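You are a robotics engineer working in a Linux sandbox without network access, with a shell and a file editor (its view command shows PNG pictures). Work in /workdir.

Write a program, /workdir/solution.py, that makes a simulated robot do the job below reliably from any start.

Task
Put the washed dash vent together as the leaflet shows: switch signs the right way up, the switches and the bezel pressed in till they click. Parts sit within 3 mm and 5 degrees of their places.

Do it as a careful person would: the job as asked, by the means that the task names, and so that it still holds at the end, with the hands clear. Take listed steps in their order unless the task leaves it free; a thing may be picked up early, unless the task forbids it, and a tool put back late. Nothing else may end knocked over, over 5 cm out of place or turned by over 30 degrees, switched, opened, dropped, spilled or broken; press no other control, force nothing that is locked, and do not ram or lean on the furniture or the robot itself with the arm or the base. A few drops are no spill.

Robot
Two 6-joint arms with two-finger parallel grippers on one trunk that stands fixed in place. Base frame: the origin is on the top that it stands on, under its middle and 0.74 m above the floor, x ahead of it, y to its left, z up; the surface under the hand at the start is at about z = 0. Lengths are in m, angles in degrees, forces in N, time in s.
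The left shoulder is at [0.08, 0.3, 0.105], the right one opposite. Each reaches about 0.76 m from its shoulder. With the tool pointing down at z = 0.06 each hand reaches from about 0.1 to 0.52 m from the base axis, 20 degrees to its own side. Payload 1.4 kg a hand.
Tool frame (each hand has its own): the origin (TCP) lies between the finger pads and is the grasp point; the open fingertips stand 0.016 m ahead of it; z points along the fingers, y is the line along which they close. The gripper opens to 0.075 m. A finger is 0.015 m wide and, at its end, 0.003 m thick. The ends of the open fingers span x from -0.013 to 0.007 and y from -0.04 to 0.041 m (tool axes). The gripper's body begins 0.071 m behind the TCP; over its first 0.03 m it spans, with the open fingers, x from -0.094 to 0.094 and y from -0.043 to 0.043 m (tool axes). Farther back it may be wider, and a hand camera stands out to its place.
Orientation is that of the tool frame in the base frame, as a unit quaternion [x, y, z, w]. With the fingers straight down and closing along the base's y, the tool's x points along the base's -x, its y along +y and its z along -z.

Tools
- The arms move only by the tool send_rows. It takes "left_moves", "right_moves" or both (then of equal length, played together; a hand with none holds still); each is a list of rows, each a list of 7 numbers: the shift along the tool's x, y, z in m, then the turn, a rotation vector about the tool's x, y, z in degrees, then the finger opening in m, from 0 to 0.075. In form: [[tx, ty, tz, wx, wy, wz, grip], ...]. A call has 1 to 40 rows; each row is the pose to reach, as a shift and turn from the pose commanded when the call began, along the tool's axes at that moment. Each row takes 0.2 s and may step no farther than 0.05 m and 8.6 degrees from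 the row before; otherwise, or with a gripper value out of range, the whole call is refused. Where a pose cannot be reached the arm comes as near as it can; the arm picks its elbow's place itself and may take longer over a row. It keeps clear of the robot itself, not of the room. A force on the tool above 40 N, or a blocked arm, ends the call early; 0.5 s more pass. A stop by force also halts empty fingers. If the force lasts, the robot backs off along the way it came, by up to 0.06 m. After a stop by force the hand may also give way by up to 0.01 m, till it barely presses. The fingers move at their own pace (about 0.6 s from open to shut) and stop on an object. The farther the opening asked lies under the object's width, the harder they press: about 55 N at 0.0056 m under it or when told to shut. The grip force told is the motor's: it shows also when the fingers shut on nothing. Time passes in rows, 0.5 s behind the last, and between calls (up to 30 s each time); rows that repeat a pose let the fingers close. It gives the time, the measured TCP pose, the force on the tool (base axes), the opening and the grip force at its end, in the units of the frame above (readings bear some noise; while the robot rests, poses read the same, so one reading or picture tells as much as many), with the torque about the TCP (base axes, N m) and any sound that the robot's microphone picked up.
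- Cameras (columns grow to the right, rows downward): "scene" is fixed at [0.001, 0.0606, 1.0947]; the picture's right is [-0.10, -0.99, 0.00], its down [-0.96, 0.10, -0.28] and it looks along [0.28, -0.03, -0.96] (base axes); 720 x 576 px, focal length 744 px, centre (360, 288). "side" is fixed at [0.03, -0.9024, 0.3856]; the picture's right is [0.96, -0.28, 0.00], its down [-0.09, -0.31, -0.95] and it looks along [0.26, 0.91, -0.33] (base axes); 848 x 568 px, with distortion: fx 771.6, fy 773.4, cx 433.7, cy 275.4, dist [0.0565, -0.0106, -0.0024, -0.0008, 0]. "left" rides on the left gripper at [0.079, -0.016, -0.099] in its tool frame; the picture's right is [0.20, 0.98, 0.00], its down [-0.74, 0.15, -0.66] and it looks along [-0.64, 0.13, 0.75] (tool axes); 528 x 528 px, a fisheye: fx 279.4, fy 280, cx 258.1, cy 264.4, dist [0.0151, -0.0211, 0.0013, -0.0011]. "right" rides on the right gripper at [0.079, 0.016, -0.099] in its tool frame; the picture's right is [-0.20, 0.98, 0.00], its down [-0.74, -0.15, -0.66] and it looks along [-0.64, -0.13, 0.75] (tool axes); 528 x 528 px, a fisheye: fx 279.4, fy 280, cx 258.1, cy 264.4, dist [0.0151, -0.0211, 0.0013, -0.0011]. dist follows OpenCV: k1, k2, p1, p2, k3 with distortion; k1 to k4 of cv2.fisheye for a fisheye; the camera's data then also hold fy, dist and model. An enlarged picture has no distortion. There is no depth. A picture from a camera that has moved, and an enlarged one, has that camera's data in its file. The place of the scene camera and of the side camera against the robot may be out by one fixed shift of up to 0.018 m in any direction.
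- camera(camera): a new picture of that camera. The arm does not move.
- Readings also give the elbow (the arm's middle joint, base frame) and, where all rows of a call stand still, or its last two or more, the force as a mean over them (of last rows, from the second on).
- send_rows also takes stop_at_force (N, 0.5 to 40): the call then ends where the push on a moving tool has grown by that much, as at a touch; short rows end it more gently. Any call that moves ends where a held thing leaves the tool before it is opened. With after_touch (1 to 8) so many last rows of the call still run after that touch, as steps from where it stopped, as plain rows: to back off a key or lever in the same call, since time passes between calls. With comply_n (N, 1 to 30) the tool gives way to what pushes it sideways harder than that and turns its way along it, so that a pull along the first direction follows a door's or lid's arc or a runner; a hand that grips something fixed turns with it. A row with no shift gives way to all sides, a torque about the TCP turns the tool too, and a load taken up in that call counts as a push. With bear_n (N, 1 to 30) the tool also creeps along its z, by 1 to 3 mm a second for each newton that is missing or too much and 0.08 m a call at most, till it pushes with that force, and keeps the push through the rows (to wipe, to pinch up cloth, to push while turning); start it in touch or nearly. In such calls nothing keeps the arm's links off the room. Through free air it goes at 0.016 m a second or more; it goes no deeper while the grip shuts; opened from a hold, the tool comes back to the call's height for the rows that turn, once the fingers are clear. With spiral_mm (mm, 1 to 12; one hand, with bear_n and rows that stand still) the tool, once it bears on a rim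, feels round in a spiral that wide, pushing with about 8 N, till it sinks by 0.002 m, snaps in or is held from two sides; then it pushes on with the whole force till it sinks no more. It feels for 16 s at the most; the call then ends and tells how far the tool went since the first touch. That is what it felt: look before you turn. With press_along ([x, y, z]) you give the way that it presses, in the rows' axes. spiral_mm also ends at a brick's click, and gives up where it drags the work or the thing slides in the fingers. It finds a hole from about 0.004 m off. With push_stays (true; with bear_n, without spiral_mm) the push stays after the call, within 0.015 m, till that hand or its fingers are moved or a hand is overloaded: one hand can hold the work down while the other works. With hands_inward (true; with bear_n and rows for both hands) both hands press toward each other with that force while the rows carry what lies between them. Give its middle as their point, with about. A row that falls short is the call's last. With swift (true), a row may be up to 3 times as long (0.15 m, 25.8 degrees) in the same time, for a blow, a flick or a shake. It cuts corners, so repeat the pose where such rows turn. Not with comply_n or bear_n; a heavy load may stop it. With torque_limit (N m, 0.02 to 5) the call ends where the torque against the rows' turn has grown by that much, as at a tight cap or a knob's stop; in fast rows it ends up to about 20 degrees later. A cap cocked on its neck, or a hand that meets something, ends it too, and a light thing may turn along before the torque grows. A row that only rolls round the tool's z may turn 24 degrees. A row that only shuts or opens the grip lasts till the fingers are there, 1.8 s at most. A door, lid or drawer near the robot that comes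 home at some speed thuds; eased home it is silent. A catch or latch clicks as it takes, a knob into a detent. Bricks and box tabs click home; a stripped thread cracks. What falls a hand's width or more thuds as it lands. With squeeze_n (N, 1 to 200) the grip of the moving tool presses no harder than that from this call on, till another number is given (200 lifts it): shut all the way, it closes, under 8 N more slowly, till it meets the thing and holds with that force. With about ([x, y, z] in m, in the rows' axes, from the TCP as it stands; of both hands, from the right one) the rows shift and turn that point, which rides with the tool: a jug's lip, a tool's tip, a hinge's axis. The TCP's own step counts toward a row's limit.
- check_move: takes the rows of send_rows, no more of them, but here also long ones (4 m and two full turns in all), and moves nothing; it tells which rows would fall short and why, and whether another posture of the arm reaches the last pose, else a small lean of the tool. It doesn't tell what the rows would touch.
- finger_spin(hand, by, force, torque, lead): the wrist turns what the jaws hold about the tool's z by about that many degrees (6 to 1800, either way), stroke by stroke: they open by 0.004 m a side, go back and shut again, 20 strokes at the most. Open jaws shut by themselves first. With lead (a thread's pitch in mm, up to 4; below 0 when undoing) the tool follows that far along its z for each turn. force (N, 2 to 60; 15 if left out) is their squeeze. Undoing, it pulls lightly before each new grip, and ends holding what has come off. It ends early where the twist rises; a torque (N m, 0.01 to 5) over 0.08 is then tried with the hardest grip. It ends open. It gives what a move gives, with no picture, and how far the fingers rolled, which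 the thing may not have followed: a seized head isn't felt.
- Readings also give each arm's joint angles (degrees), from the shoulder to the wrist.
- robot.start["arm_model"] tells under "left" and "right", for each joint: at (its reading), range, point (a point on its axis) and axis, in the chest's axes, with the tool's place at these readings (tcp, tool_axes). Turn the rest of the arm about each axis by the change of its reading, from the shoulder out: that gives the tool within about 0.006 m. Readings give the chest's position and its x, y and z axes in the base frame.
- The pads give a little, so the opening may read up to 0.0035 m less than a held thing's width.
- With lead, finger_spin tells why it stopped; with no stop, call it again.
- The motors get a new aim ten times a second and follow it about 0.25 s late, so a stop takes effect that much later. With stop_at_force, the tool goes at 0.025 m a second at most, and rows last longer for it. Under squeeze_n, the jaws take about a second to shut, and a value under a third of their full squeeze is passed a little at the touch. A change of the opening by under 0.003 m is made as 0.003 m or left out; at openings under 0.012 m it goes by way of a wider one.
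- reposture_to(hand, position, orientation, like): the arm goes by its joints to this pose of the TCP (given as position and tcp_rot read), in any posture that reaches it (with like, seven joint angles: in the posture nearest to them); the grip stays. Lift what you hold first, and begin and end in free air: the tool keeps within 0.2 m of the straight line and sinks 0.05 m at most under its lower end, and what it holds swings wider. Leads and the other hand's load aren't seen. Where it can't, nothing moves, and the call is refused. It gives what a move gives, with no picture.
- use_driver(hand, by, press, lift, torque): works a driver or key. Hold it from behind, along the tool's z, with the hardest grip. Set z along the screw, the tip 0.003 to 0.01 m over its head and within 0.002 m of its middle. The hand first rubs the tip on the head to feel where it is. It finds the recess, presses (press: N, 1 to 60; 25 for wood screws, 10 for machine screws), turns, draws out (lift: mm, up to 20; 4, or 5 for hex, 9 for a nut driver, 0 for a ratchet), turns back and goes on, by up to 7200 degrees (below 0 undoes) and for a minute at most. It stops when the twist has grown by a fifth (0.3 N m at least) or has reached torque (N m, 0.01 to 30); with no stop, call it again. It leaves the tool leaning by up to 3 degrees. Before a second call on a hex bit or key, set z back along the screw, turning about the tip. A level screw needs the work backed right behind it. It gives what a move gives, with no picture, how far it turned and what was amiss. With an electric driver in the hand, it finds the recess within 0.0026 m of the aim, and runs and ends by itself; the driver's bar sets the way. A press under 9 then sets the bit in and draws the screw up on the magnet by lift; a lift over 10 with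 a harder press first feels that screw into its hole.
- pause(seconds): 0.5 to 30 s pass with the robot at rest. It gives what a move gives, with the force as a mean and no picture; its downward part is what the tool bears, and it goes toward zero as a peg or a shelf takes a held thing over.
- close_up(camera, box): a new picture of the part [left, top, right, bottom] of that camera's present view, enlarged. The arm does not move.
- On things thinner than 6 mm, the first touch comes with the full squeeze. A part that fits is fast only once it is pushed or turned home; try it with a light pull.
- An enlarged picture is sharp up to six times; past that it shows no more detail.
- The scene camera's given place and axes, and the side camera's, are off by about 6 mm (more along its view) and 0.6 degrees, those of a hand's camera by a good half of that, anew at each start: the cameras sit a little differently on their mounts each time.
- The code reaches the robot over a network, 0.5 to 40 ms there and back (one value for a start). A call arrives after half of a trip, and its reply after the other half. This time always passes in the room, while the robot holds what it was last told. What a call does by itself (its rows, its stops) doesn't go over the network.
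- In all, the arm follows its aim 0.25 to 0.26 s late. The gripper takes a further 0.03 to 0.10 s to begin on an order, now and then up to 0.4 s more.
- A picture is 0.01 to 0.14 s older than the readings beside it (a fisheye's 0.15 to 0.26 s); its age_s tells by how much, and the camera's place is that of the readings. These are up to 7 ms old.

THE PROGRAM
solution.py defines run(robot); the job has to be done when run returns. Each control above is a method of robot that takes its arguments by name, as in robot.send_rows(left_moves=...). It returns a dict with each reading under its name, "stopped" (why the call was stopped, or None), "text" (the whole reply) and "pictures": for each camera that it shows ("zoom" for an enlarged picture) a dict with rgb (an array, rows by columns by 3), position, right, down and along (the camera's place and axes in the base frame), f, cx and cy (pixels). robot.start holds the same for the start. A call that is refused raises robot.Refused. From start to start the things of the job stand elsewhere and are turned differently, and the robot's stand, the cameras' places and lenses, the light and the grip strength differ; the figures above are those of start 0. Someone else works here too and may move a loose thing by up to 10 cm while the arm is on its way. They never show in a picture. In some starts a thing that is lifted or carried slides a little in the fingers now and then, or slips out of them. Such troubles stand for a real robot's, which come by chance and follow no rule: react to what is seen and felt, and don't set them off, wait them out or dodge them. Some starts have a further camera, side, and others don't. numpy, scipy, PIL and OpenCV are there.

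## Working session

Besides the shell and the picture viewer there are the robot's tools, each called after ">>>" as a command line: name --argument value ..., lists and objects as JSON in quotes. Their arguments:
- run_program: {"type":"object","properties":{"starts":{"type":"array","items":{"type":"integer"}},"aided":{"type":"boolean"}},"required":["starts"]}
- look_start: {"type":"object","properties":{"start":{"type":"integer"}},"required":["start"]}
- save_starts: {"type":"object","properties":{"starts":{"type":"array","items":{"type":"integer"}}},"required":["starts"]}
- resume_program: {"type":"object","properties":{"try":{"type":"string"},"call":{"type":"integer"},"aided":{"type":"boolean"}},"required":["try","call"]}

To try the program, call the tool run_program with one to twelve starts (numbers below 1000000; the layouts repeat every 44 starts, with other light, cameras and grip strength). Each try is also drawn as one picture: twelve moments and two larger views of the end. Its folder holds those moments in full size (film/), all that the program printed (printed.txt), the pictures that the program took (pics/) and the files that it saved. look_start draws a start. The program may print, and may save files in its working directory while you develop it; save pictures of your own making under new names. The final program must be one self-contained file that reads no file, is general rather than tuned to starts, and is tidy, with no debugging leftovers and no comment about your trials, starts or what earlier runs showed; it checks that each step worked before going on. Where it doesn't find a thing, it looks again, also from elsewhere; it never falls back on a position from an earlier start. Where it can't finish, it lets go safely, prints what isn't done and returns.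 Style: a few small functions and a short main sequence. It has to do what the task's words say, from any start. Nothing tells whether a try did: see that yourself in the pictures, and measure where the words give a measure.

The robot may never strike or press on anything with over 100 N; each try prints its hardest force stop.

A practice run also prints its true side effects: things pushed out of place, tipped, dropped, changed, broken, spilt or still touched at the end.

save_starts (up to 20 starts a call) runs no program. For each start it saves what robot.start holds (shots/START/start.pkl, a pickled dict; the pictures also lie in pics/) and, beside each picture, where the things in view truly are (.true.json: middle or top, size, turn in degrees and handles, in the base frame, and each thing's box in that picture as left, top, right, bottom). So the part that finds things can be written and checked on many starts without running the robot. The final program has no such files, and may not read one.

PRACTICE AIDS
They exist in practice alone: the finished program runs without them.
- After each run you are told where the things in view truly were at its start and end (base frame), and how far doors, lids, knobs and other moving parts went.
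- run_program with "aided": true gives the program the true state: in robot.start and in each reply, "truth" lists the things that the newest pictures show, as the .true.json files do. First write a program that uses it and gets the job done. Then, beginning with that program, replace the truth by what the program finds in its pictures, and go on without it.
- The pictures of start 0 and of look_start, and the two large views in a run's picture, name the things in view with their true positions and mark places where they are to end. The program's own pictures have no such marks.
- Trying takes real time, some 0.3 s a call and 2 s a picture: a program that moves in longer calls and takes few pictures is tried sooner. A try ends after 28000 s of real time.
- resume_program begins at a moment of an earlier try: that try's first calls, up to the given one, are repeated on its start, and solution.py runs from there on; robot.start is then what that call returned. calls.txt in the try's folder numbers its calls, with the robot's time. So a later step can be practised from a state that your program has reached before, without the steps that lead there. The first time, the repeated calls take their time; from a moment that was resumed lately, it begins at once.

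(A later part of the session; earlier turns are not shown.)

```bash
cd /workdir && wc -l src/*.py x_*.py && cat build.py ed.py lg.sh && cat src/a_math.py src/b_shape.py
```

```text
    80 src/a_math.py
   118 src/b_shape.py
   192 src/c_parts.py
   176 src/d_vision.py
    65 src/e_kin.py
   182 src/f_arm.py
    77 src/g_ground.py
   152 src/h_plan.py
   131 src/i_survey.py
   109 src/j_bench.py
   248 src/k_skills.py
    67 src/l_main.py
    42 x_cal.py
    35 x_common.py
    73 x_dev.py
    47 x_fr.py
    21 x_g.py
     6 x_r1.py
    12 x_r2.py
    17 x_s.py
     8 x_sv.py
    23 x_turn.py
    25 x_v1.py
    30 x_v2.py
    41 x_v3.py
  1977 total
import sys,glob
parts=[f for f in sorted(glob.glob('/workdir/src/*.py'))]
txt='\n'.join(open(f).read().rstrip('\n')+'\n' for f in parts)
for extra in sys.argv[1:]: txt+='\n\n'+open(extra).read()
open('/workdir/solution.py','w').write(txt)
print(len(txt.splitlines()),'lines')
def sub(f,a,b):
    f='/workdir/src/'+f if '/' not in f else f
    s=open(f).read(); assert a in s,(f,a); assert s.count(a)==1,(f,'many',a); open(f,'w').write(s.replace(a,b))
def between(f,a,b,new):
    f='/workdir/src/'+f if '/' not in f else f
    s=open(f).read(); i=s.index(a); j=s.index(b,i) if b else len(s); open(f,'w').write(s[:i]+new+s[j:])
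#!/bin/bash
# lg.sh run_dir from to  : compact log
grep -v examine $1/log.txt | sed -e ':a;N;$!ba;s/\n *\[\(s[0-9]*\)_[a-z]*\]/ \1/g' | sed 's/  */ /g; s/\[ /[/g; s/\. / /g; s/ \]/]/g' | cut -c1-${W:-170} | awk -v a=${2:-0} -v b=${3:-99999} '{t=$1+0; if ($1 ~ /^[0-9.]+$/) last=t; if (last>=a && last<=b) print}'
"""Assembles the dash vent as its leaflet shows.

Lengths are in mm and angles in degrees; a pose is a 4 x 4 matrix. Parts are found by fitting their
edges in pictures. The hand cameras guide every grasp and every placing, and check each result.
"""
import contextlib
import functools
import itertools

import cv2
import numpy as np
from numpy.linalg import inv, norm
from scipy.spatial import ConvexHull
from scipy.spatial.transform import Rotation


# ---------------------------------------------------------------- poses

def pose(origin=(0, 0, 0), axes=np.eye(3)):
    result = np.zeros(np.broadcast_shapes(np.shape(origin)[:-1], np.shape(axes)[:-2]) + (4, 4))
    result[..., :3, :3], result[..., :3, 3], result[..., 3, 3] = axes, origin, 1
    return result


def rotation(vectors):
    """The matrices of rotation vectors."""
    return Rotation.from_rotvec(np.radians(vectors).reshape(-1, 3)).as_matrix().reshape(np.shape(vectors) + (3,))


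def shift(x=0.0, y=0.0, z=0.0):
    return pose((x, y, z))


def turn(x=0.0, y=0.0, z=0.0):
    return pose(axes=rotation((x, y, z)))


def twist(steps):
    """The poses of shifts with rotation vectors."""
    steps = np.asarray(steps, float)
    return pose(steps[..., :3], rotation(steps[..., 3:]))


def gap(start, end):
    """The shift and rotation vector from one pose to another, in the axes of the first."""
    step = inv(start) @ end
    turned = Rotation.from_matrix(step[..., :3, :3].reshape(-1, 3, 3)).as_rotvec(degrees=True)
    return np.concatenate([step[..., :3, 3], turned.reshape(step.shape[:-2] + (3,))], axis=-1)


def place(frame, points):
    """Where points of a frame lie; with many frames, all the points for each of them."""
    origin = frame[:3, 3] if frame.ndim == 2 else frame[..., None, :3, 3]
    return np.asarray(points, float) @ np.swapaxes(frame[..., :3, :3], -1, -2) + origin


def upright(frame):
    """A pose, set level on the table."""
    return shift(*frame[:2, 3]) @ turn(z=np.degrees(np.arctan2(frame[1, 0], frame[0, 0])))


def unit(vectors):
    return vectors / (norm(vectors, axis=-1, keepdims=True) + 1e-12)


def carry(frame):
    """The matrix that tells a small shift and turn in the axes of this pose."""
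    back = frame[:3, :3].T
    lever = np.radians(np.cross(np.eye(3), frame[:3, 3])).T
    return np.block([[back, back @ lever], [np.zeros((3, 3)), back]])


def spread(*sizes):
    """The covariance of independent errors of these sizes."""
    return np.diag(np.square(np.array(sizes, float)))


def told_in(frame, doubt):
    """The covariance of a small shift and turn, told in the axes of this pose."""
    return carry(frame) @ doubt @ carry(frame).T

# ---------------------------------------------------------------- shapes

class Block:
    """A convex solid."""

    def __init__(self, corners):
        hull = ConvexHull(corners)
        self.corners = hull.points[hull.vertices]
        self.planes = np.unique(hull.equations.round(5), axis=0)
        self.edges, self.rings = [], []
        for face, (simplex, others) in enumerate(zip(hull.simplices, hull.neighbors)):
            for skipped, other in enumerate(others):
                one, two = hull.equations[face, :3], hull.equations[other, :3]
                if other > face and one @ two < 0.9999:
                    self.edges.append((*hull.points[np.delete(simplex, skipped)], one, two))

    def depth(self, points):
        return -(points @ self.planes[:, :3].T + self.planes[:, 3]).max(axis=1)

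    def hides(self, points, eye):
        start = points @ self.planes[:, :3].T + self.planes[:, 3] + 0.05
        slope = (eye - points) @ self.planes[:, :3].T + 1e-9
        crossing = -start / slope
        enter = np.where(slope < 0, crossing, 0).max(axis=1)
        return np.maximum(enter, 0) < np.where(slope > 0, crossing, 1).min(axis=1)


class Plate:
    """A flat top with holes, seen from above. Outlines are lists of (x, y)."""

    def __init__(self, outline, holes, top, bottom):
        self.top, self.bottom, self.low = top, bottom, np.min(outline, axis=0) - 1
        self.corners = np.array([(x, y, z) for x, y in outline for z in (top, bottom)])
        self.solid = np.zeros(self.cell(np.max(outline, axis=0) + 1)[::-1], np.uint8)
        self.rings = [np.c_[ring, np.full(len(ring), top)] for ring in [outline] + holes]
        self.edges, up = [], np.array([0, 0, 1.0])
        for number, ring in enumerate([outline] + holes):
            cv2.fillPoly(self.solid, [self.cell(np.array(ring))], 1 if number == 0 else 2)
            self.edges += [(np.r_[a, top], np.r_[b, top], up, up) for a, b in zip(ring, np.roll(ring, -1, axis=0))]

    def cell(self, points):
        return np.round((points - self.low) * 4).astype(np.int32)

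    def under(self, points):
        """What lies under each point: 0 nothing, 1 the plate, 2 a hole in it."""
        column, row = np.clip(self.cell(points[:, :2]), 0, np.array(self.solid.shape[::-1]) - 1).T
        return self.solid[row, column]

    def depth(self, points):
        return np.full(len(points), -np.inf)

    def hides(self, points, eye):
        part = (self.top - points[:, 2]) / (eye[2] - points[:, 2] + 1e-9)
        crossed = self.under(points + part[:, None] * (eye - points))
        return (points[:, 2] < self.top - 0.05) & ((crossed == 1) | (crossed == 0) & (self.under(points) > 0))


class Shape:
    """Solids, with points spaced along their edges."""

    def __init__(self, *solids, spacing=1.0):
        self.solids, rows = solids, []
        self.corners = np.vstack([solid.corners for solid in solids])
        for solid in solids:
            for start, end, one, two in solid.edges:
                count = max(1, round(norm(end - start) / spacing))
                points = start + np.outer((np.arange(count) + 0.5) / count, end - start)
                for other in solids:
                    if other is not solid:
                        points = points[other.depth(points) < -0.02]
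                rows += [np.r_[point, unit(end - start), one, two] for point in points]
        self.points, self.along, self.one, self.two = np.hsplit(np.array(rows).reshape(-1, 12), 4)
        self.sharp = (self.one * self.two).sum(axis=1) < 0.6
        self.sharp |= (self.one == self.two).all(axis=1)

    def hides(self, points, eye):
        return np.any([solid.hides(points, eye) for solid in self.solids], axis=0)

    def showing(self, eye):
        """Which edge points show from that place."""
        sight = unit(eye - self.points)
        one, two = (sight * self.one).sum(axis=1) > 0.02, (sight * self.two).sum(axis=1) > 0.02
        seen = np.flatnonzero((one ^ two) | (one & two & self.sharp))
        return seen[~self.hides(self.points[seen], eye)]


def box(x, y, z):
    """Corners of a box; a side is given by its two ends or, about zero, by its length."""
    return np.array(list(itertools.product(*[(-s / 2, s / 2) if np.isscalar(s) else s for s in (x, y, z)])), float)


def oblong(x, y, size_x, size_y, radius=0.0):
    arc = np.radians(np.linspace(0, 90, 5 if radius else 1))
    ring = []
    for quarter, (sign_x, sign_y) in enumerate(((1, 1), (-1, 1), (-1, -1), (1, -1))):
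        middle = np.array([x + sign_x * (size_x / 2 - radius), y + sign_y * (size_y / 2 - radius)])
        ring += [middle + radius * np.array([np.cos(a), np.sin(a)]) for a in arc + quarter * np.pi / 2]
    return ring


def circle(x, y, radius, sides=12):
    return [np.array([x + radius * np.cos(a), y + radius * np.sin(a)]) for a in np.arange(sides) * 2 * np.pi / sides]


def notched(x, y, size_x, size_y, notches_x, depth_x, notches_y, depth_y, width):
    """An oblong with notches that run out along x (at the given y) and along y (at the given x)."""
    ring = []
    for sign in (1, -1):
        for half, other, notches, depth, order in ((size_x / 2, size_y / 2, notches_x, depth_x, 1),
                                                   (size_y / 2, size_x / 2, notches_y, depth_y, -1)):
            side = [(half, -other)]
            for at in notches:
                side += [(half, at - width / 2), (half + depth, at - width / 2),
                         (half + depth, at + width / 2), (half, at + width / 2)]
            ring += [np.array([x, y]) + sign * np.array((a, b) if order == 1 else (-b, a)) for a, b in side]
    return ring
```

```bash
cd /workdir && cat src/c_parts.py src/d_vision.py
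```

```text
# ---------------------------------------------------------------- the vent
# The work frame lies on the table under the housing's middle, with y along the housing.

TOP, RACK_TOP = 68.0, 12.0


def unseen(corners):
    block = Block(corners)
    block.edges = []
    return block


def housing_top():
    holes = [oblong(x, 0, 18, 22) for x in (-27, 0, 27)]
    for side in (1, -1):
        holes += [notched(0, side * 67, 76, 86, (-19, 19), 8, (-23, 0, 23), 7, 4.6),
                  notched(0, side * 131, 34, 11, (), 0, (0,), 5, 5.6),
                  circle(36, side * 131, 3.35), circle(-36, side * 131, 3.35)]
    return Plate(oblong(0, 0, 100, 294, 6), holes, TOP, 0)


def racks():
    pockets = [oblong(165, y, 19, 23) for y in (-327, -275, -223)] + [oblong(115, y, 26, 10.4) for y in (-300, -250)]
    return [Plate(oblong(60, 275, 210, 116, 3), [oblong(x, 275, 5.4, 85.2) for x in (44, 108)], RACK_TOP, 0),
            Plate(oblong(69.8, -275, 244.4, 160, 3), pockets, RACK_TOP, 0)]


HOUSING = Shape(housing_top(), spacing=1.5)
RACKS = Shape(*racks(), spacing=2)
FIXTURES = Shape(*HOUSING.solids, *RACKS.solids, Plate(oblong(0, 0, 116, 339.6, 2), [], 7, 0),
                 unseen(box(99, 293, (0, TOP - 0.3))), unseen(box(50, 335, (0, 27))), spacing=2)

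SURROUNDS = Shape(*HOUSING.solids, *RACKS.solids, unseen(box(116, 340, (0, 7))), unseen(box((500, 540), 1800, (0, 1000))),
                  *(unseen(box(50, (side * 147, side * 168), (0, 27))) for side in (1, -1)))
TRUNK = Shape(unseen(box((-300, 12), 44, (0, 1000))),
              *(unseen([(x, y, z) for x, y in circle(*ring) for z in (0, top)])
                for *ring, top in ((0, 0, 52, 50), (0, 0, 40, 110), (60, 300, 40, 150), (60, -300, 40, 150))),
              *(unseen(box((24, 96), (y - 100, y + 100), (0, 2))) for y in (300, -300)))
LEAFLET = Shape(Plate(oblong(150, 0, 300, 423), [], 0, -3), spacing=4)
LEANING = turn(y=-60)
LEAFLET_STAND = Shape(*(unseen(box((x - 3, 200), 425, (0, 12 + min(x + 10, 150) * 1.74))) for x in range(0, 150, 10)))


def bevelled(x, y, low, high, bevel):
    sizes = np.array([x, y, high - low]) - 2 * bevel * (1 - np.eye(3))
    return Block(np.vstack([box(*size) for size in sizes]) + (0, 0, (low + high) / 2))


def vane(length, height, span, *knob):
    """A vane along x, with its origin on the middle of its upper edge and a tab at each end."""
    return Shape(bevelled(length, 4, -height, 0, 0.9), Block(box(span, 3.6, (-12, -4))), *knob)


def drum(radius, length, sides):
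    return Block([(x, y, z) for y in (-length / 2, length / 2) for x, z in circle(0, 0, radius, sides)])


def bezel():
    holes = [oblong(0, 0, 79.6, 27.5)]
    for side in (1, -1):
        holes += [oblong(0, side * 67, 73.4, 87.9), oblong(0, side * 131, 30.2, 12.6)]
    return Shape(Plate(oblong(0, 0, 110, 302, 8), holes, 0, -17), spacing=2)


def switch(*sign):
    """A switch, with its origin on its cap and x up its sign. Each outline of the sign is given by its left half."""
    outlines = [half + [(x, -y) for x, y in half[::-1] if y] for half in sign]
    return Shape(Block(np.vstack([box(24, 26, (-12, -1.5)), box(22, 24, (-12, 0))])), Block(box(17.2, 21.2, (-28, -11))),
                 *(Plate(outline, [], 0.05, 0) for outline in outlines), spacing=0.8)


SHORT_VANE = vane(75, 23, 90)
LONG_VANE = vane(83.6, 25, 98)
SLIDER_VANE = Shape(bevelled(21.6, 8, -7.5, 6.5, 1.1), *LONG_VANE.solids)
WHEEL = Shape(drum(14.8, 9, 24), drum(2.4, 19, 12), spacing=0.8)
HAZARD = switch([(8.3, 0), (-7.35, 9.5)], [(2.95, 0), (-4.8, 5.1)])
DEMISTER = switch([(7.4, 5.85), (-2.45, 9.4), (-2.45, 4.45), (2.9, 4.45), (2.9, 2.45), (-2.45, 2.45), (-2.45, 1), (2.9, 1)],
                  [(-3.1, 1), (-8.1, 1)])
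LOCK = switch([(8, 0), (7.3, 2), (5.3, 3.5), (2.6, 4.05), (1.7, 4.05), (1.7, 6.2), (-7.75, 6.2)],
              [(6.5, 0), (5.9, 1.3), (4.3, 2.25), (1.7, 2.5)])
BEZEL = bezel()


# ---------------------------------------------------------------- the hand, in its tool frame

PINCH = 11.0    # parts are gripped this far ahead of the TCP, 5 mm short of the fingertips


def fingers(opening):
    """Both fingers, as blocks between sections (z, x from, x to, inner face, outer face)."""
    sections = (16, -4.8, 6.1, 0, 2.9), (-11.4, -25.5, 6.3, 0, 7.5), (-50, -61.7, 8, 3.2, 22.1)
    return [np.vstack([box((x0, x1), side * (opening / 2 + np.array([inner, outer])), (z, z))
                       for z, x0, x1, inner, outer in pair]) for side in (1, -1) for pair in zip(sections, sections[1:])]


def palm(opening):
    return box((-94, 14), 2 * max(45, opening / 2 + 28), (-95, -50))


def hand_body(opening):
    """The gripper's slide, its motor, the camera and the camera's stalk."""
    return [palm(opening), box((-76, -12), 62, (-175, -95)), box((74, 106), 66, (-126, -95)), box((-12, 80), 40, (-135, -108))]


@functools.cache
def hand_shape(opening):
    return Shape(*map(unseen, fingers(opening) + [palm(opening)]))


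@functools.cache
def hand_points(opening):
    """Points along the edges of the fingers, and of the rest of the hand."""
    return [np.vstack([np.vstack([corners, Shape(Block(corners), spacing=spacing).points]) for corners in blocks])
            for blocks, spacing in ((fingers(opening), 6), (hand_body(opening), 25))]


# ---------------------------------------------------------------- the kinds of parts

GRIP = np.dtype([("pose", float, (4, 4)), ("width", float), ("price", float), ("seats", bool), ("floor", bool)])
FROM_ABOVE, ALL_ROUND = range(-50, 51, 10), range(0, 360, 10)
FROM_BOTH_FACES = [*range(-40, 41, 10), *range(140, 221, 10)]


def grips(at, across, width, pitches, short=0.0, price=0.0, seats=False, floor=False):
    """Poses of the tool that close along a part's axis, on a point or that far short of it. Some can seat the part."""
    axis = {"x": turn(z=90), "y": np.eye(4), "z": turn(x=90)}[across]
    return np.array([(shift(*at) @ axis @ turn(y=180 + pitch) @ turn(z=flip) @ shift(z=-PINCH - short), width, price, seats, floor)
                     for pitch in pitches for flip in (0, 180)], GRIP)


def resting(shape, tilt):
    """The pose of a shape that lies on the table, so tilted, with its middle over the origin."""
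    corners = place(tilt, shape.corners)
    return shift(*-(corners.max(axis=0) + corners.min(axis=0))[:2] / 2, -corners[:, 2].min()) @ tilt


class Kind:
    """What is known of a kind of part.

    tint bounds its first solid's colour against the table's: brightness, red over green, green over blue.
    tilts are the ways it can lie, homes its places in the racks, and twins the turns that leave it as it is.
    """

    def __init__(self, name, shape, tint, tilts, homes, twins, *grip_sets):
        self.name, self.shape, self.tint, self.homes = name, shape, np.array(tint), homes
        self.rests, self.twins = np.array([resting(shape, tilt) for tilt in tilts]), np.array(twins)
        self.grips = np.concatenate(grip_sets)

    def matches(self, tints):
        return ((tints > self.tint[0]) & (tints < self.tint[1])).all(axis=-1)


def vane_kind(name, shape, tint, lying, homes, height, *grip_sets):
    edge_grips = [grips((x, 0, -height / 2), "z", height, FROM_BOTH_FACES, 3, 0.5, floor=True) for x in (-28, 28)]
    end_grips = [grips((x, 0, -5.5), "y", 4, FROM_ABOVE, price=1.5) for x in (-28, 28)]
    return Kind(name, shape, tint, [turn(x=lying), turn()], homes, EITHER_WAY, *grip_sets, *edge_grips, *end_grips)


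def switch_kind(name, shape, tint, pocket):
    tilts = [turn(), turn(x=76), turn(x=-76), turn(y=76), turn(y=-76), turn(x=180)]
    return Kind(name, shape, tint, tilts, [shift(165, pocket, 30)], [turn()],
                grips((0, 0, -4.5), "y", 26, FROM_ABOVE, seats=True), grips((0, 0, -5.5), "y", 26, range(60, 301, 10)),
                grips((0, 0, -5.5), "x", 24, ALL_ROUND), grips((0, 0, -22), "x", 17.2, range(130, 231, 10), price=0.5))


EITHER_WAY, EVERY_WAY = (np.array([turn(z=yaw) for yaw in yaws]) for yaws in ((0, 180), ALL_ROUND))
DARK, PALE = ((-1.9, -0.12, -0.14), (-0.6, 0.12, 0.1)), ((-0.5, -0.07, -0.1), (0.6, 0.07, 0.07))
BLADE_GRIPS = grips((0, 0, -5.5), "y", 4, FROM_ABOVE, seats=True)
SHORT = vane_kind("short vane", SHORT_VANE, DARK, 90, [shift(x, -275, 27) @ turn(z=90) for x in (-30, 2, 34, 66)], 23, BLADE_GRIPS)
LONG = vane_kind("long vane", LONG_VANE, PALE, 90, [shift(x, 275, 29) @ turn(z=90) for x in (-20, 12, 76, 140)], 25, BLADE_GRIPS)
SLIDER = vane_kind("slider vane", SLIDER_VANE, ((-1.1, -0.7, -0.9), (0.1, -0.12, -0.25)), 83,
                   [shift(x, 275, 29) @ turn(z=90) for x in (44, 108)], 25,
                   grips((0, 0, 0), "y", 8, FROM_ABOVE, seats=True), grips((0, 0, -9.25), "z", 31.5, FROM_BOTH_FACES, 2, 1, floor=True))
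THUMBWHEEL = Kind("thumbwheel", WHEEL, PALE, [turn(), turn(x=62)], [shift(115, y, 19) for y in (-300, -250)],
                  [turn(y=roll) @ way for roll in ALL_ROUND for way in EITHER_WAY],
                  grips((0, 0, 0), "y", 9, ALL_ROUND, 9.5, seats=True), grips((0, 0, 0), "x", 29.6, ALL_ROUND, price=1))
HAZARD_SWITCH = switch_kind("hazard switch", HAZARD, ((-1.5, 0.75, -0.4), (-0.1, 1.9, 0.08)), -275)
DEMISTER_SWITCH = switch_kind("demister switch", DEMISTER, ((-1.1, 0.1, 0.66), (0, 0.42, 2.4)), -327)
LOCK_SWITCH = switch_kind("lock switch", LOCK, DARK, -223)
FRONT = Kind("bezel", BEZEL, ((-1.3, 0.3, 0), (-0.1, 0.8, 0.45)), [turn()], [], EITHER_WAY,
             grips((0, 0, 0), "y", 46, range(-40, 41, 10), seats=True))
SHORT.travel, LONG.travel, SLIDER.travel, THUMBWHEEL.travel, FRONT.travel = 38, 8.5, 8.5, 17, 9.5
HAZARD_SWITCH.travel = DEMISTER_SWITCH.travel = LOCK_SWITCH.travel = 15
KINDS = [FRONT, SLIDER, HAZARD_SWITCH, DEMISTER_SWITCH, SHORT, LOCK_SWITCH, LONG, THUMBWHEEL]


class Part:
    """A part, and where it was last seen."""

    def __init__(self, kind, frame):
        self.kind, self.shape, self.frame, self.seated, self.score = kind, kind.shape, frame, False, 0.0

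# ---------------------------------------------------------------- pictures and edge fitting

ROUGH = 0.12    # how far a shape's edges may lie from the true ones


class Picture:
    """A picture with its lens. pose is the camera's, as the robot tells it."""

    def __init__(self, data):
        self.rgb = np.ascontiguousarray(data["rgb"][:, :, :3])
        self.pose = pose(np.array(data["position"]) * 1000, Rotation.from_matrix(
            np.array([data["right"], data["down"], data["along"]]).T).as_matrix())
        self.focal = np.array([data["f"], data.get("fy", data["f"])])
        self.centre = np.array([data["cx"], data["cy"]]) - 0.5
        self.size = np.array(self.rgb.shape[1::-1])
        self.fisheye = list(data["dist"]) if data.get("model") == "fisheye" else None
        self.tones = cv2.GaussianBlur(self.rgb.astype(np.float32) + 25, (0, 0), 0.7)
        self.blocked = np.zeros(self.rgb.shape[:2], np.uint8)

    def project(self, points):
        """Pixels of points that are given in the camera's frame."""
        across, depth = points[..., :2], points[..., 2:]
        if self.fisheye is None:
            return self.centre + self.focal * across / np.maximum(depth, 1.0)
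        radius = norm(across, axis=-1, keepdims=True) + 1e-9
        angle = np.arctan2(radius, depth)
        bent = angle * (1 + sum(k * angle ** (2 * i + 2) for i, k in enumerate(self.fisheye)))
        return self.centre + self.focal * across * bent / radius

    def inside(self, pixels, margin=3):
        within = ((pixels > margin) & (pixels < self.size - 1 - margin)).all(axis=-1)
        if self.fisheye is not None:
            within &= norm(pixels - self.centre, axis=-1) < self.focal[0] * 1.05
        column, row = np.moveaxis(np.clip(pixels, 0, self.size - 1).astype(int), -1, 0)
        return within & (self.blocked[row, column] == 0)

    def block(self, corners, margin):
        """Marks the pixels that a convex body hides; its corners are in the camera's frame, the margin in mm."""
        parts = np.linspace(0, 1, 6)[:, None, None, None]
        points = (corners[:, None] * parts + corners[None] * (1 - parts)).reshape(-1, 3)
        outline = cv2.convexHull(np.clip(self.project(points), -5000, 5000).round().astype(np.int32))
        cv2.fillConvexPoly(self.blocked, outline, 1)
        cv2.polylines(self.blocked, [outline], True, 1, int(2 * margin * self.focal[0] / norm(corners.mean(axis=0))) + 3)

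    def sample(self, pixels, image=None):
        pixels = pixels.astype(np.float32)
        return cv2.remap(self.tones if image is None else image, pixels[..., 0], pixels[..., 1],
                         cv2.INTER_LINEAR, borderMode=cv2.BORDER_REPLICATE)

    def edges_of(self, shape, frame, others=(), most=500):
        """Those edge points of a shape that show, with their pixels and the normals there.

        frame is the shape's pose in the camera's frame; others are (shape, frame) that may hide it.
        """
        seen = shape.showing(inv(frame)[:3, 3])
        points = place(frame, shape.points[seen])
        pixels = self.project(points)
        along = self.project(points + shape.along[seen] @ frame[:3, :3].T * 0.1) - pixels
        keep = self.inside(pixels) & (points[:, 2] > 10) & (norm(along, axis=1) > 0.02 * self.focal[0] / norm(points, axis=1))
        for other, other_frame in others:
            back = inv(other_frame)
            keep[keep] = ~other.hides(place(back, points[keep]), back[:3, 3])
        keep = np.flatnonzero(keep)
        keep = keep[np.linspace(0, len(keep) - 1, min(most, len(keep))).astype(int)]
        return seen[keep], pixels[keep], unit(along[keep])[:, ::-1] * (1, -1)

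    def crossings(self, pixels, normals, reach):
        """Offsets and strengths (0 to 1) of the picture's edges along each normal."""
        steps = np.arange(-reach - 2, reach + 3)
        line = pixels[:, None] + steps[None, :, None] * normals[:, None]
        beside = (normals[:, ::-1] * (1, -1))[:, None] * 1.2
        tones = self.sample(line) + self.sample(line + beside) + self.sample(line - beside)
        slope = norm(tones[:, 2:] - tones[:, :-2], axis=2) / 2
        before, here, after = slope[:, :-2], slope[:, 1:-1], slope[:, 2:]
        peak = (here > before) & (here >= after)
        offsets = steps[2:-2] + 0.5 * (before - after) / np.where(peak, before - 2 * here + after, -1)
        contrast = here / norm(tones[:, 2:-2], axis=2)
        return offsets, np.where(peak, contrast ** 2 / (contrast ** 2 + 0.015 ** 2), 0)


def enlarged(robot, camera, wide, points):
    """A new picture of that part of a camera's view which holds these points of its frame."""
    pixels = np.clip(wide.project(points), 0, wide.size)
    share = np.clip(((pixels.max(axis=0) - pixels.min(axis=0)) / wide.size).max(), 1 / 6, 0.62 if wide.fisheye else 1)
    size = share * wide.size
    corner = np.clip((pixels.max(axis=0) + pixels.min(axis=0) - size) / 2, 0, wide.size - size)
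    return Picture(robot.close_up(camera=camera, box=[int(v) for v in (*corner, *(corner + size))])["pictures"]["zoom"])


class Fit:
    """A shape's pose in the camera's frame and how sure it is.

    support is the share of its edges that were found; least is that share in the worst direction.
    """

    def __init__(self, frame, support=0.0, least=0.0, count=0, knowledge=np.zeros((6, 6))):
        self.frame, self.support, self.least, self.count, self.knowledge = frame, support, least, count, knowledge
        self.score = (support + least) / 2


def level_doubt(back, *sizes):
    """A guess's doubt with these sizes along the axes of the work frame, which the camera sees at back."""
    return lambda guess: told_in(pose(axes=(inv(back) @ guess)[:3, :3]), spread(*sizes))


def fit_edges(picture, shape, guess, doubt, others=(), reaches=(8, 4, 2), start=None):
    """Moves a shape from its guessed pose until its edges lie on those of the picture.

    doubt is the covariance of the guess, as shifts and turns in the shape's axes, or a function that gives it.
    """
    prior, frame = inv(doubt(guess) if callable(doubt) else doubt), guess if start is None else start
    for reach in reaches:
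        seen, pixels, normals = picture.edges_of(shape, frame, others)
        if len(seen) < 12:
            return Fit(frame)
        offsets, strengths = picture.crossings(pixels, normals, reach + 1)
        nudged = picture.project(place(frame @ twist(0.01 * np.eye(6)), shape.points[seen]))
        moved = ((nudged - pixels) * normals).sum(axis=2).T / 0.01
        off, step = gap(guess, frame), np.zeros(6)
        rough = ROUGH * picture.focal[0] / norm(place(frame, shape.points[seen]), axis=1).mean()
        for width in np.hypot(np.geomspace(reach * 0.6, max(reach * 0.2, 0.6), 6), rough):
            errors = offsets - (moved @ step)[:, None]
            votes = strengths * np.exp(-0.5 * (errors / width) ** 2)
            best = np.arange(len(votes)), votes.argmax(axis=1)
            weights = votes[best] / (width ** 2 * max(1.0, len(seen) / 25))
            knowledge = moved.T @ (moved * weights[:, None])
            step += np.linalg.solve(knowledge + prior, moved.T @ (weights * errors[best]) - prior @ (off + step))
        frame = frame @ twist(step)
    found = (strengths * np.exp(-0.5 * errors ** 2 / (1 + rough ** 2))).max(axis=1)
    shares = np.linalg.eigvals(np.linalg.solve(normals.T @ normals + np.eye(2), normals.T @ (normals * found[:, None])))
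    return Fit(frame, found.mean(), shares.real.min(), len(seen), knowledge)


def edge_maps(picture, scale):
    """For eight directions, how strong an edge of the shrunk picture is at or beside each pixel."""
    if scale not in picture.__dict__.setdefault("maps", {}):
        small = cv2.resize(np.log(picture.tones), None, fx=1 / scale, fy=1 / scale, interpolation=cv2.INTER_AREA)
        across, down = (cv2.Sobel(small, cv2.CV_32F, *order) / 8 for order in ((1, 0), (0, 1)))
        whole = (across ** 2 + down ** 2).mean(axis=2) + 1e-9
        maps = []
        for angle in np.arange(8) * np.pi / 8:
            part = ((across * np.cos(angle) + down * np.sin(angle)) ** 2).mean(axis=2)
            strength = (part / whole) ** 3 * part / (part + 0.02 ** 2)
            maps.append(cv2.GaussianBlur(strength, (0, 0), 0.8) - 0.5 * cv2.GaussianBlur(strength, (0, 0), 4))
        picture.maps[scale] = np.array(maps, np.float32)
    return picture.maps[scale]


def slide_over(picture, shape, guess, reach, others, scale):
    """Slides a shape's edges over the picture by up to reach pixels; gives the best (score, pose) pairs."""
    seen, pixels, normals = picture.edges_of(shape, guess, others, most=160)
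    if len(seen) < 12:
        return []
    span = int(np.ceil(reach / scale))
    maps = np.pad(edge_maps(picture, scale), ((0, 0), (span + 1, span + 1), (span + 1, span + 1)))
    directions = np.round(np.arctan2(normals[:, 1], normals[:, 0]) / np.pi * 8).astype(int) % 8
    scores = sum(maps[direction, row + 1:row + 2 * span + 2, column + 1:column + 2 * span + 2] for direction, (column, row)
                 in zip(directions, np.round((pixels + 0.5) / scale - 0.5).astype(int))) / len(seen)
    rows, columns = np.nonzero(scores == cv2.dilate(scores, np.ones((5, 5))))
    middle, found = place(guess, shape.points[seen].mean(axis=0)), []
    slope = np.array([picture.project(middle + step) - picture.project(middle) for step in np.eye(3)[:2]]).T
    for best in np.argsort(-scores[rows, columns])[:3]:
        moved = np.linalg.solve(slope, (np.array([columns[best], rows[best]]) - span) * scale)
        found.append((scores[rows[best], columns[best]], shift(*moved) @ guess))
    return found


def search_edges(picture, shape, guesses, reach, doubt, others=(), scale=3, tries=4):
    """The best fit of a shape near any of the guessed poses, which may be off by reach pixels."""
    found = [(score, frame, guess) for guess in guesses
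             for score, frame in slide_over(picture, shape, guess, reach, others, scale)]
    found.sort(key=lambda item: -item[0])
    fits = [fit_edges(picture, shape, guess, doubt, others, (3 * scale, 2 * scale, 3, 2), frame)
            for _, frame, guess in found[:tries]]
    return max(fits, key=lambda fit: fit.score, default=Fit(guesses[0]))
```

```bash
cd /workdir && cat src/e_kin.py src/f_arm.py src/g_ground.py
```

```text
# ---------------------------------------------------------------- kinematics

class Chain:
    """An arm: a swing about the upright, three joints that bend it in a plane, and a wrist of two.

    Its methods take one posture or many. Points and axes are kept as they lie with all joints at zero.
    """

    def __init__(self, model, chest):
        self.used = [i for i, (low, high) in enumerate(model["range"]) if high > low]
        at, self.limits, points, axes = (np.array(model[key], float)[self.used] for key in ("at", "range", "point", "axis"))
        self.points, self.axes = place(chest, points * 1000), unit(axes @ chest[:3, :3].T)
        links = self.links(-at)
        self.tool = links[5] @ chest @ pose(np.array(model["tcp"]) * 1000, rotation(
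            Rotation.from_matrix(np.array(model["tool_axes"]).T).as_rotvec(degrees=True)))
        self.points, self.axes = self.hinges(links)
        self.points[4], self.axes = self.points[5], self.axes.round()
        self.points[:, 1] = self.points[0, 1]

    def links(self, joints):
        """How each link has moved from where it is with all joints at zero."""
        turned = rotation(joints[..., None] * self.axes)
        links = pose(self.points - (turned @ self.points[..., None])[..., 0], turned)
        for i in range(1, 6):
            links[..., i, :, :] = links[..., i - 1, :, :] @ links[..., i, :, :]
        return links

    def hinges(self, links):
        """A point on each joint's axis, and that axis."""
        points, axes = ((links[..., :3, :3] @ vectors[..., None])[..., 0] for vectors in (self.points, self.axes))
        return points + links[..., :3, 3], axes

    def forward(self, joints):
        return self.links(joints)[..., 5, :, :] @ self.tool

    def solve(self, goals):
        """The joint angles for poses of the tool; where one is too far, the elbow is beyond its end."""
        last = goals @ inv(self.tool)
        wrist = last[..., :3, :3] @ self.points[5] + last[..., :3, 3] - self.points[0]
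        swing = np.degrees(np.arctan2(wrist[..., 1], wrist[..., 0]))
        rest, side = rotation(swing[..., None] * (0, 0, -1)) @ last[..., :3, :3], self.axes[4, 0]
        pitch = np.arctan2(side * rest[..., 0, 1], side * rest[..., 2, 1])
        shoulder, upper, fore, hand = np.diff(self.points[:5] @ (1j, 0, 1))
        reach = wrist[..., 2] + 1j * norm(wrist[..., :2], axis=-1) - shoulder - hand * np.exp(1j * pitch)
        cosine = (abs(reach) ** 2 - abs(upper) ** 2 - abs(fore) ** 2) / (2 * abs(upper * fore))
        elbow = np.where(cosine < 0.99, np.arccos(np.clip(cosine, -1, 1)) - np.angle(fore / upper), -1)
        lean = np.angle(reach / (upper + fore * np.exp(1j * elbow)))
        joints = np.degrees([np.radians(swing) * self.axes[0, 2], lean, elbow, pitch - lean - elbow,
                             np.arccos(np.clip(rest[..., 1, 1], -1, 1)),
                             np.arctan2(side * rest[..., 1, 0], -side * rest[..., 1, 2])])
        return (np.moveaxis(joints, 0, -1) + 180) % 360 - 180

    def room(self, joints):
        """How far the joints are from their ends."""
        return np.minimum(joints - self.limits[:, 0], self.limits[:, 1] - joints).min(axis=-1)

    def loads(self, joints):
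        """The torque of the arm's own weight on each joint, in N m."""
        links = self.links(joints)
        points, axes = self.hinges(links)
        hand = (links[..., 5, :, :] @ self.tool @ (0, 0, -110, 1))[..., :3]
        centres = np.stack([points[..., 1:3, :].mean(axis=-2), points[..., 2:4, :].mean(axis=-2), points[..., 4, :], hand], axis=-2)
        levers = np.cross(centres[..., None, :, :] - points[..., None, :], axes[..., None, :])[..., 2]
        return (levers * (np.array([1, 2, 3, 5]) >= np.arange(6)[:, None])) @ (1.5, 1.0, 0.5, 0.9) * 0.00981

# ---------------------------------------------------------------- an arm

BAND = np.array([0.33, 0.65, 0.68, 0.45, 0.33, 0.42])       # how far friction lets each joint rest from its aim
SHAKE = np.array([0.6, 1.0, -1.1, 0.8, 0.5, 0.8])           # a swing that frees each joint
PLAY = np.array([0.35, 0.1, 0.1, 0.1, 0.2, 0.2])            # the share of that lag that the link adds to its motor's
LOCAL = np.array([0.15, 0.12, 0.15, 0.2, 0.2, 0.25])        # joint errors that hold only near one posture
FIRST_DOUBT = spread(15, 15, 4, 0.6, 0.6, 1, 2, 2, 2, 0.4, 0.4, 0.4, 1, 1, 1, 2, 2, 2.5, 0.01, 0.1, 0.15, 0.3, 0.3, 0.01, *LOCAL)
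BALLS = np.array([55, 45, 45, 60, 40, 40, 45, 40, 45, 45, 75, 35, 25, 35])


class Setback(Exception):
    """A step did not come out as it should."""


class Arm:
    """One arm. It learns how its true poses in the work frame differ from its readings.

    errors holds the base's and the tool's offsets, the joints' offsets, their give under weight, and local errors.
    """

    def __init__(self, robot, side):
        start = robot.start
        self.robot, self.side, self.sign = robot, side, 1 if side == "left" else -1
        self.load, self.hold, self.taken, self.mounted = None, None, None, 0.0
        self.chain = Chain(start["arm_model"][side],
                           pose(np.array(start["chest position"]) * 1000, np.array(start["chest axes"]).T))
        self.read(start)
        self.aim, self.grip, self.base = self.joints.copy(), 75.0, np.eye(4)
        self.wide = Picture(start["pictures"][side])
        self.mount = inv(self.chain.forward(self.joints)) @ self.wide.pose
        self.mount[:3, 3] = 79, np.copysign(16.3, self.mount[1, 3]), -99.8
        self.errors = np.r_[np.zeros(18), 0, 0.05, 0.1, 0.8, 0.6, 0, np.zeros(6)]
        self.doubt = FIRST_DOUBT.copy()

    def read(self, reply):
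        joints = np.array(reply[self.side + "_joint angles"])[self.chain.used]
        told = pose(np.array(reply[self.side + "_position"]) * 1000,
                    Rotation.from_quat(reply[self.side + "_tcp_rot"]).as_matrix())
        tool = self.chain.forward(joints)
        slopes = gap(tool, self.chain.forward(joints + 0.01 * np.eye(6))) / 0.01
        self.joints = joints + np.linalg.solve(slopes @ slopes.T + 1.5 * np.eye(6), slopes @ gap(tool, told))
        self.opening, self.reply = reply[self.side + "_opening"] * 1000, reply
        self.force = np.array(reply.get(self.side + "_mean force", reply[self.side + "_ft_force"]))

    def bend(self, joints, errors):
        return errors[..., 12:18] + errors[..., 18:24] * self.chain.loads(joints) + errors[..., 24:]

    def tool_at(self, joints, errors=None):
        errors = self.errors if errors is None else errors
        chain = self.chain.forward(joints + self.bend(joints, errors))
        return twist(errors[..., :6]) @ self.base @ chain @ twist(errors[..., 6:12])

    def tool(self, errors=None):
        return self.tool_at(self.joints - PLAY * np.clip(self.aim - self.joints, -2 * BAND, 2 * BAND), errors)

    def eye(self):
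        return self.tool() @ self.mount

    def solve(self, goals):
        """The joint readings at which the tool truly has these poses."""
        joints = self.chain.solve(inv(self.stand()) @ goals @ inv(twist(self.errors[6:12])))
        return joints - self.bend(joints - self.bend(joints, self.errors), self.errors)

    def stand(self):
        """The base's pose in the work frame."""
        return twist(self.errors[:6]) @ self.base

    def balls(self, joints):
        """Centres of balls that cover the arm and its hand, of the sizes in BALLS."""
        shoulder, elbow, bend, wrist = np.moveaxis(self.chain.hinges(self.chain.links(joints))[0][..., 1:5, :], -2, 0)
        motor = (self.chain.links(joints)[..., 3, :, :] @ np.r_[self.chain.points[4] - (45, 0, 0), 1])[..., :3]
        bones = np.stack([*np.linspace(shoulder, elbow, 4), *np.linspace(elbow, bend, 4)[1:], wrist, motor], axis=-2)
        hand = place(self.tool_at(joints), [(-45, 0, -125), (-40, 0, -65), (-10, 0, -10), (40, 0, -120), (90, 0, -110)])
        return np.concatenate([place(self.stand(), bones), hand], axis=-2)

    def eye_slopes(self):
        """How the work frame, as the camera sees it, moves with each of the errors."""
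        nudged = self.tool(self.errors + 0.01 * np.eye(len(self.errors))) @ self.mount
        return gap(inv(self.eye()), inv(nudged)).T / 0.01

    def doubt_at(self, frame):
        """The covariance of where the camera should see a pose of the work frame."""
        slopes = carry(frame) @ self.eye_slopes()
        return slopes @ self.doubt @ slopes.T

    def learn(self, fit):
        """Takes in a fit of the fixtures."""
        slopes = self.eye_slopes()
        self.doubt = inv(inv(self.doubt) + slopes.T @ fit.knowledge @ slopes)
        self.errors = self.errors + self.doubt @ slopes.T @ fit.knowledge @ gap(inv(self.eye()), fit.frame)

    def look(self, points=None, masked=True):
        """A picture of the hand's camera: the whole view, or enlarged round these points of the work frame."""
        if points is None:
            picture = Picture(self.robot.camera(camera=self.side)["pictures"][self.side])
        else:
            picture = enlarged(self.robot, self.side, self.wide, place(inv(self.eye()), points))
        for corners in fingers(self.opening) + [palm(self.opening)] if masked else ():
            picture.block(place(inv(self.mount), corners), 0.8)
        return picture

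    def find_mount(self):
        """Finds where the camera sits on the hand, from where it sees the fingers."""
        outline = Shape(*map(Block, fingers(self.opening)))
        outline.sharp[:] = False
        outline.one[outline.points[:, 2] < -49] = outline.two[outline.points[:, 2] < -49] = 0
        picture = self.look(place(self.tool(), box(10, self.opening + 30, (-40, 25))), masked=False)
        guesses = [shift(z=nearer) @ inv(self.mount) for nearer in range(-16, 17, 4)]
        fit = search_edges(picture, outline, guesses, 70, told_in(inv(self.mount), spread(8, 8, 8, 0.3, 0.3, 0.3)), scale=2, tries=8)
        note("mount", self.side, "%.2f" % fit.support, inv(fit.frame)[:3, 3])
        if fit.support > max(self.mounted, 0.55):
            self.mount, self.mounted = inv(fit.frame), fit.support

    def rows(self, path):
        steps = gap(self.chain.forward(self.aim), self.chain.forward(np.array(path))) / (1000, 1000, 1000, 1, 1, 1)
        return [[*step, self.grip / 1000] for step in steps.tolist()]

    def send(self, path, **options):
        """Runs the aim through these joint angles and tells why it stopped, if it did."""
        before = self.joints
        for first in range(0, len(path), 40):
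            piece = path[first:first + 40]
            self.read(self.robot.send_rows(**{self.side + "_moves": self.rows(piece)}, **options))
            self.aim = self.joints.copy() if self.reply["stopped"] else np.array(piece[-1])
            if self.reply["stopped"]:
                break
        kept = np.exp(-0.01 - norm(self.joints - before) / 60)
        scale = np.r_[np.ones(24), np.full(6, kept)]
        self.errors, self.doubt = self.errors * scale, self.doubt * np.outer(scale, scale)
        self.doubt[24:, 24:] += np.diag(LOCAL ** 2 * (1 - kept ** 2))
        return self.reply["stopped"]

    def spaced(self, stops, longest=42.0):
        """Joint angles that lead through the stops, in steps of the tool of up to that many mm."""
        path = []
        for start, stop in zip(stops, stops[1:]):
            tools = self.chain.forward(np.linspace(start, stop, 7))
            steps = 6 * gap(tools[:-1], tools[1:])
            count = int(np.maximum(norm(steps[:, :3], axis=1), 5.6 * norm(steps[:, 3:], axis=1)).max() / longest) + 1
            path += list(np.linspace(start, stop, count + 1)[1:])

    def travel(self, stops, longest=42.0):
        path = self.spaced([self.aim, *stops, stops[-1], stops[-1]], longest)
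        for piece in np.array_split(path, len(path) // 41 + 1):
            stopped = self.send(piece)
            self.aim = np.clip(self.aim, self.joints - 1.5 * BAND, self.joints + 1.5 * BAND)
            if stopped or np.abs(piece[-1] - self.joints).max() > 5:
                raise Setback(f"the {self.side} arm fell short ({stopped})")

    def set_grip(self, opening, **options):
        self.grip = float(np.clip(opening, 0, 75))
        self.send([self.aim], **options)

    def glide(self, goal, step=6.0):
        """Goes straight to a pose, with each joint's aim ahead by what its friction takes."""
        way = gap(self.tool(), goal)
        count = int(max(norm(way[:3]), 2 * norm(way[3:])) / step) + 1
        path = self.solve(self.tool() @ twist(np.outer(np.arange(1, count + 1) / count, way)))
        if self.chain.room(path).min() < 0.3:
            raise Setback(f"the {self.side} arm is at the end of its reach")
        path += BAND * np.clip((path - self.joints) / 0.25, -1, 1)
        if stopped := self.send(self.spaced([self.aim, *path, path[-1]])):
            raise Setback(f"the {self.side} arm was stopped ({stopped})")

    def reach(self, goal, step=6.0):
        """Glides to a pose, and again where it has come to rest off it."""
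        for _ in range(3):
            self.glide(goal, step)
            note("    reach", gap(goal, self.tool()))
            if norm(gap(goal, self.tool())[:3]) < 2:
                break

    def settle(self, goal):
        """Comes to rest at a near pose with a dying swing, which friction can't hold short of it."""
        swing = self.solve(goal) + np.outer(np.r_[np.linspace(1.3, 0.3, 12) * (-1) ** np.arange(12), 0], SHAKE)
        for _ in range(2):
            self.send(self.spaced([self.aim, *swing]))
            self.aim = self.joints.copy()
            if np.abs(gap(goal, self.tool())).max() < 1.5:
                break

# ---------------------------------------------------------------- keeping clear

MARGIN = 14     # a hand on its way stays this far from everything
LOOSE = 32      # no loose part stands higher than this
PARKED = np.array([-140, 22, 60, 75, 90, 0.0])


class Ground:
    """The height of what stands on the table, in cells of 1 mm."""

    LOW, SIZE = np.array([-450, -900]), np.array([1000, 1800])

    def __init__(self, items):
        self.heights, self.widened = np.zeros(self.SIZE[::-1], np.int16), {}
        solids = [(solid, frame, place(frame, solid.corners)) for shape, frame in items for solid in shape.solids]
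        for solid, frame, corners in sorted(solids, key=lambda item: item[2][:, 2].max()):
            rings = [self.cell(place(frame, ring)) for ring in solid.rings] or [cv2.convexHull(self.cell(corners))]
            cv2.fillPoly(self.heights, rings, int(round(corners[:, 2].max())))

    def cell(self, points):
        return np.clip(np.round(points[..., :2] - self.LOW), 0, self.SIZE - 1).astype(np.int32)

    def clearance(self, points, beside):
        """How far each set of points is above all that is within that many mm beside it."""
        if beside not in self.widened:
            disc = cv2.getStructuringElement(cv2.MORPH_ELLIPSE if beside < 15 else cv2.MORPH_RECT, (2 * beside + 1,) * 2)
            self.widened[beside] = cv2.dilate(self.heights, disc)
        column, row = np.moveaxis(self.cell(points), -1, 0)
        return (points[..., 2] - self.widened[beside][row, column]).min(axis=-1)


def arm_clear(arm, ground, joints):
    """How far the forearm and the wrist keep off the ground."""
    return ground.clearance(arm.balls(joints)[..., 4:9, :], 50) - 50


def apart(balls, other_balls):
    """How far two arms are from each other."""
    return (norm(balls[..., :, None, :] - other_balls[..., None, :, :], axis=-1) - BALLS - BALLS[:, None]).min(axis=(-1, -2))


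def bulk(arm):
    """Points of the hand and of what it holds, in the tool's frame."""
    carried = [place(inv(arm.hold["pose"]), arm.load.shape.points[::4])] if arm.load else []
    return np.vstack(hand_points(round(max(arm.opening, arm.grip))) + carried)


def route(arm, other, ground, goal):
    """The shortest free way to a posture, by way of raised postures at either end."""
    points, other_balls = bulk(arm), other.balls(other.joints)

    def margins(joints):
        hand = place(arm.tool_at(joints), points)
        return np.array([arm.chain.room(joints), ground.clearance(hand, MARGIN) - MARGIN, ground.clearance(hand, 2) - MARGIN,
                         hand[..., 2].min(axis=-1) - LOOSE - MARGIN, arm_clear(arm, ground, joints),
                         apart(arm.balls(joints), other_balls)]).T

    def free(start, end):
        along = margins(np.linspace(start, end, int(np.abs(end - start).max() / 1.5) + 2))
        return (along > np.minimum(along[[0, -1]].min(axis=0), 0) - 1.5).all()

    def raised(joints):
        lifted = arm.solve(pose([(0, 0, z) for z in (25, 50, 90, 140)]) @ arm.tool_at(joints))
        leaned = joints + np.outer((6, 12, 20, 30), (0, -1, 0, 0, 0, 0))
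        folded = np.array([(joints[0] - swing, -15, 85, pitch, 90, joints[5]) for swing in (0, 30) for pitch in (40, 70)])
        near, folded = (stops[margins(stops).min(axis=1) > 0] for stops in (np.vstack([lifted, leaned]), folded))
        stops = [[stop] for stop in (*near, *folded) if free(joints, stop)]
        return [[]] + stops + [way + [stop] for way in stops[:3] for stop in folded if free(way[0], stop)]

    if free(arm.joints, goal):
        return [goal]
    ways = [([arm.joints] + first, last[::-1] + [goal]) for first, last in itertools.product(raised(arm.joints), raised(goal))]
    for first, last in sorted(ways, key=lambda way: norm(np.diff(way[0] + way[1], axis=0), axis=1).sum()):
        if free(first[-1], last[0]):
            return [stop for stop in first[1:] + last for _ in range(2)][:-1]
    raise Setback(f"the {arm.side} arm finds no free way")
```

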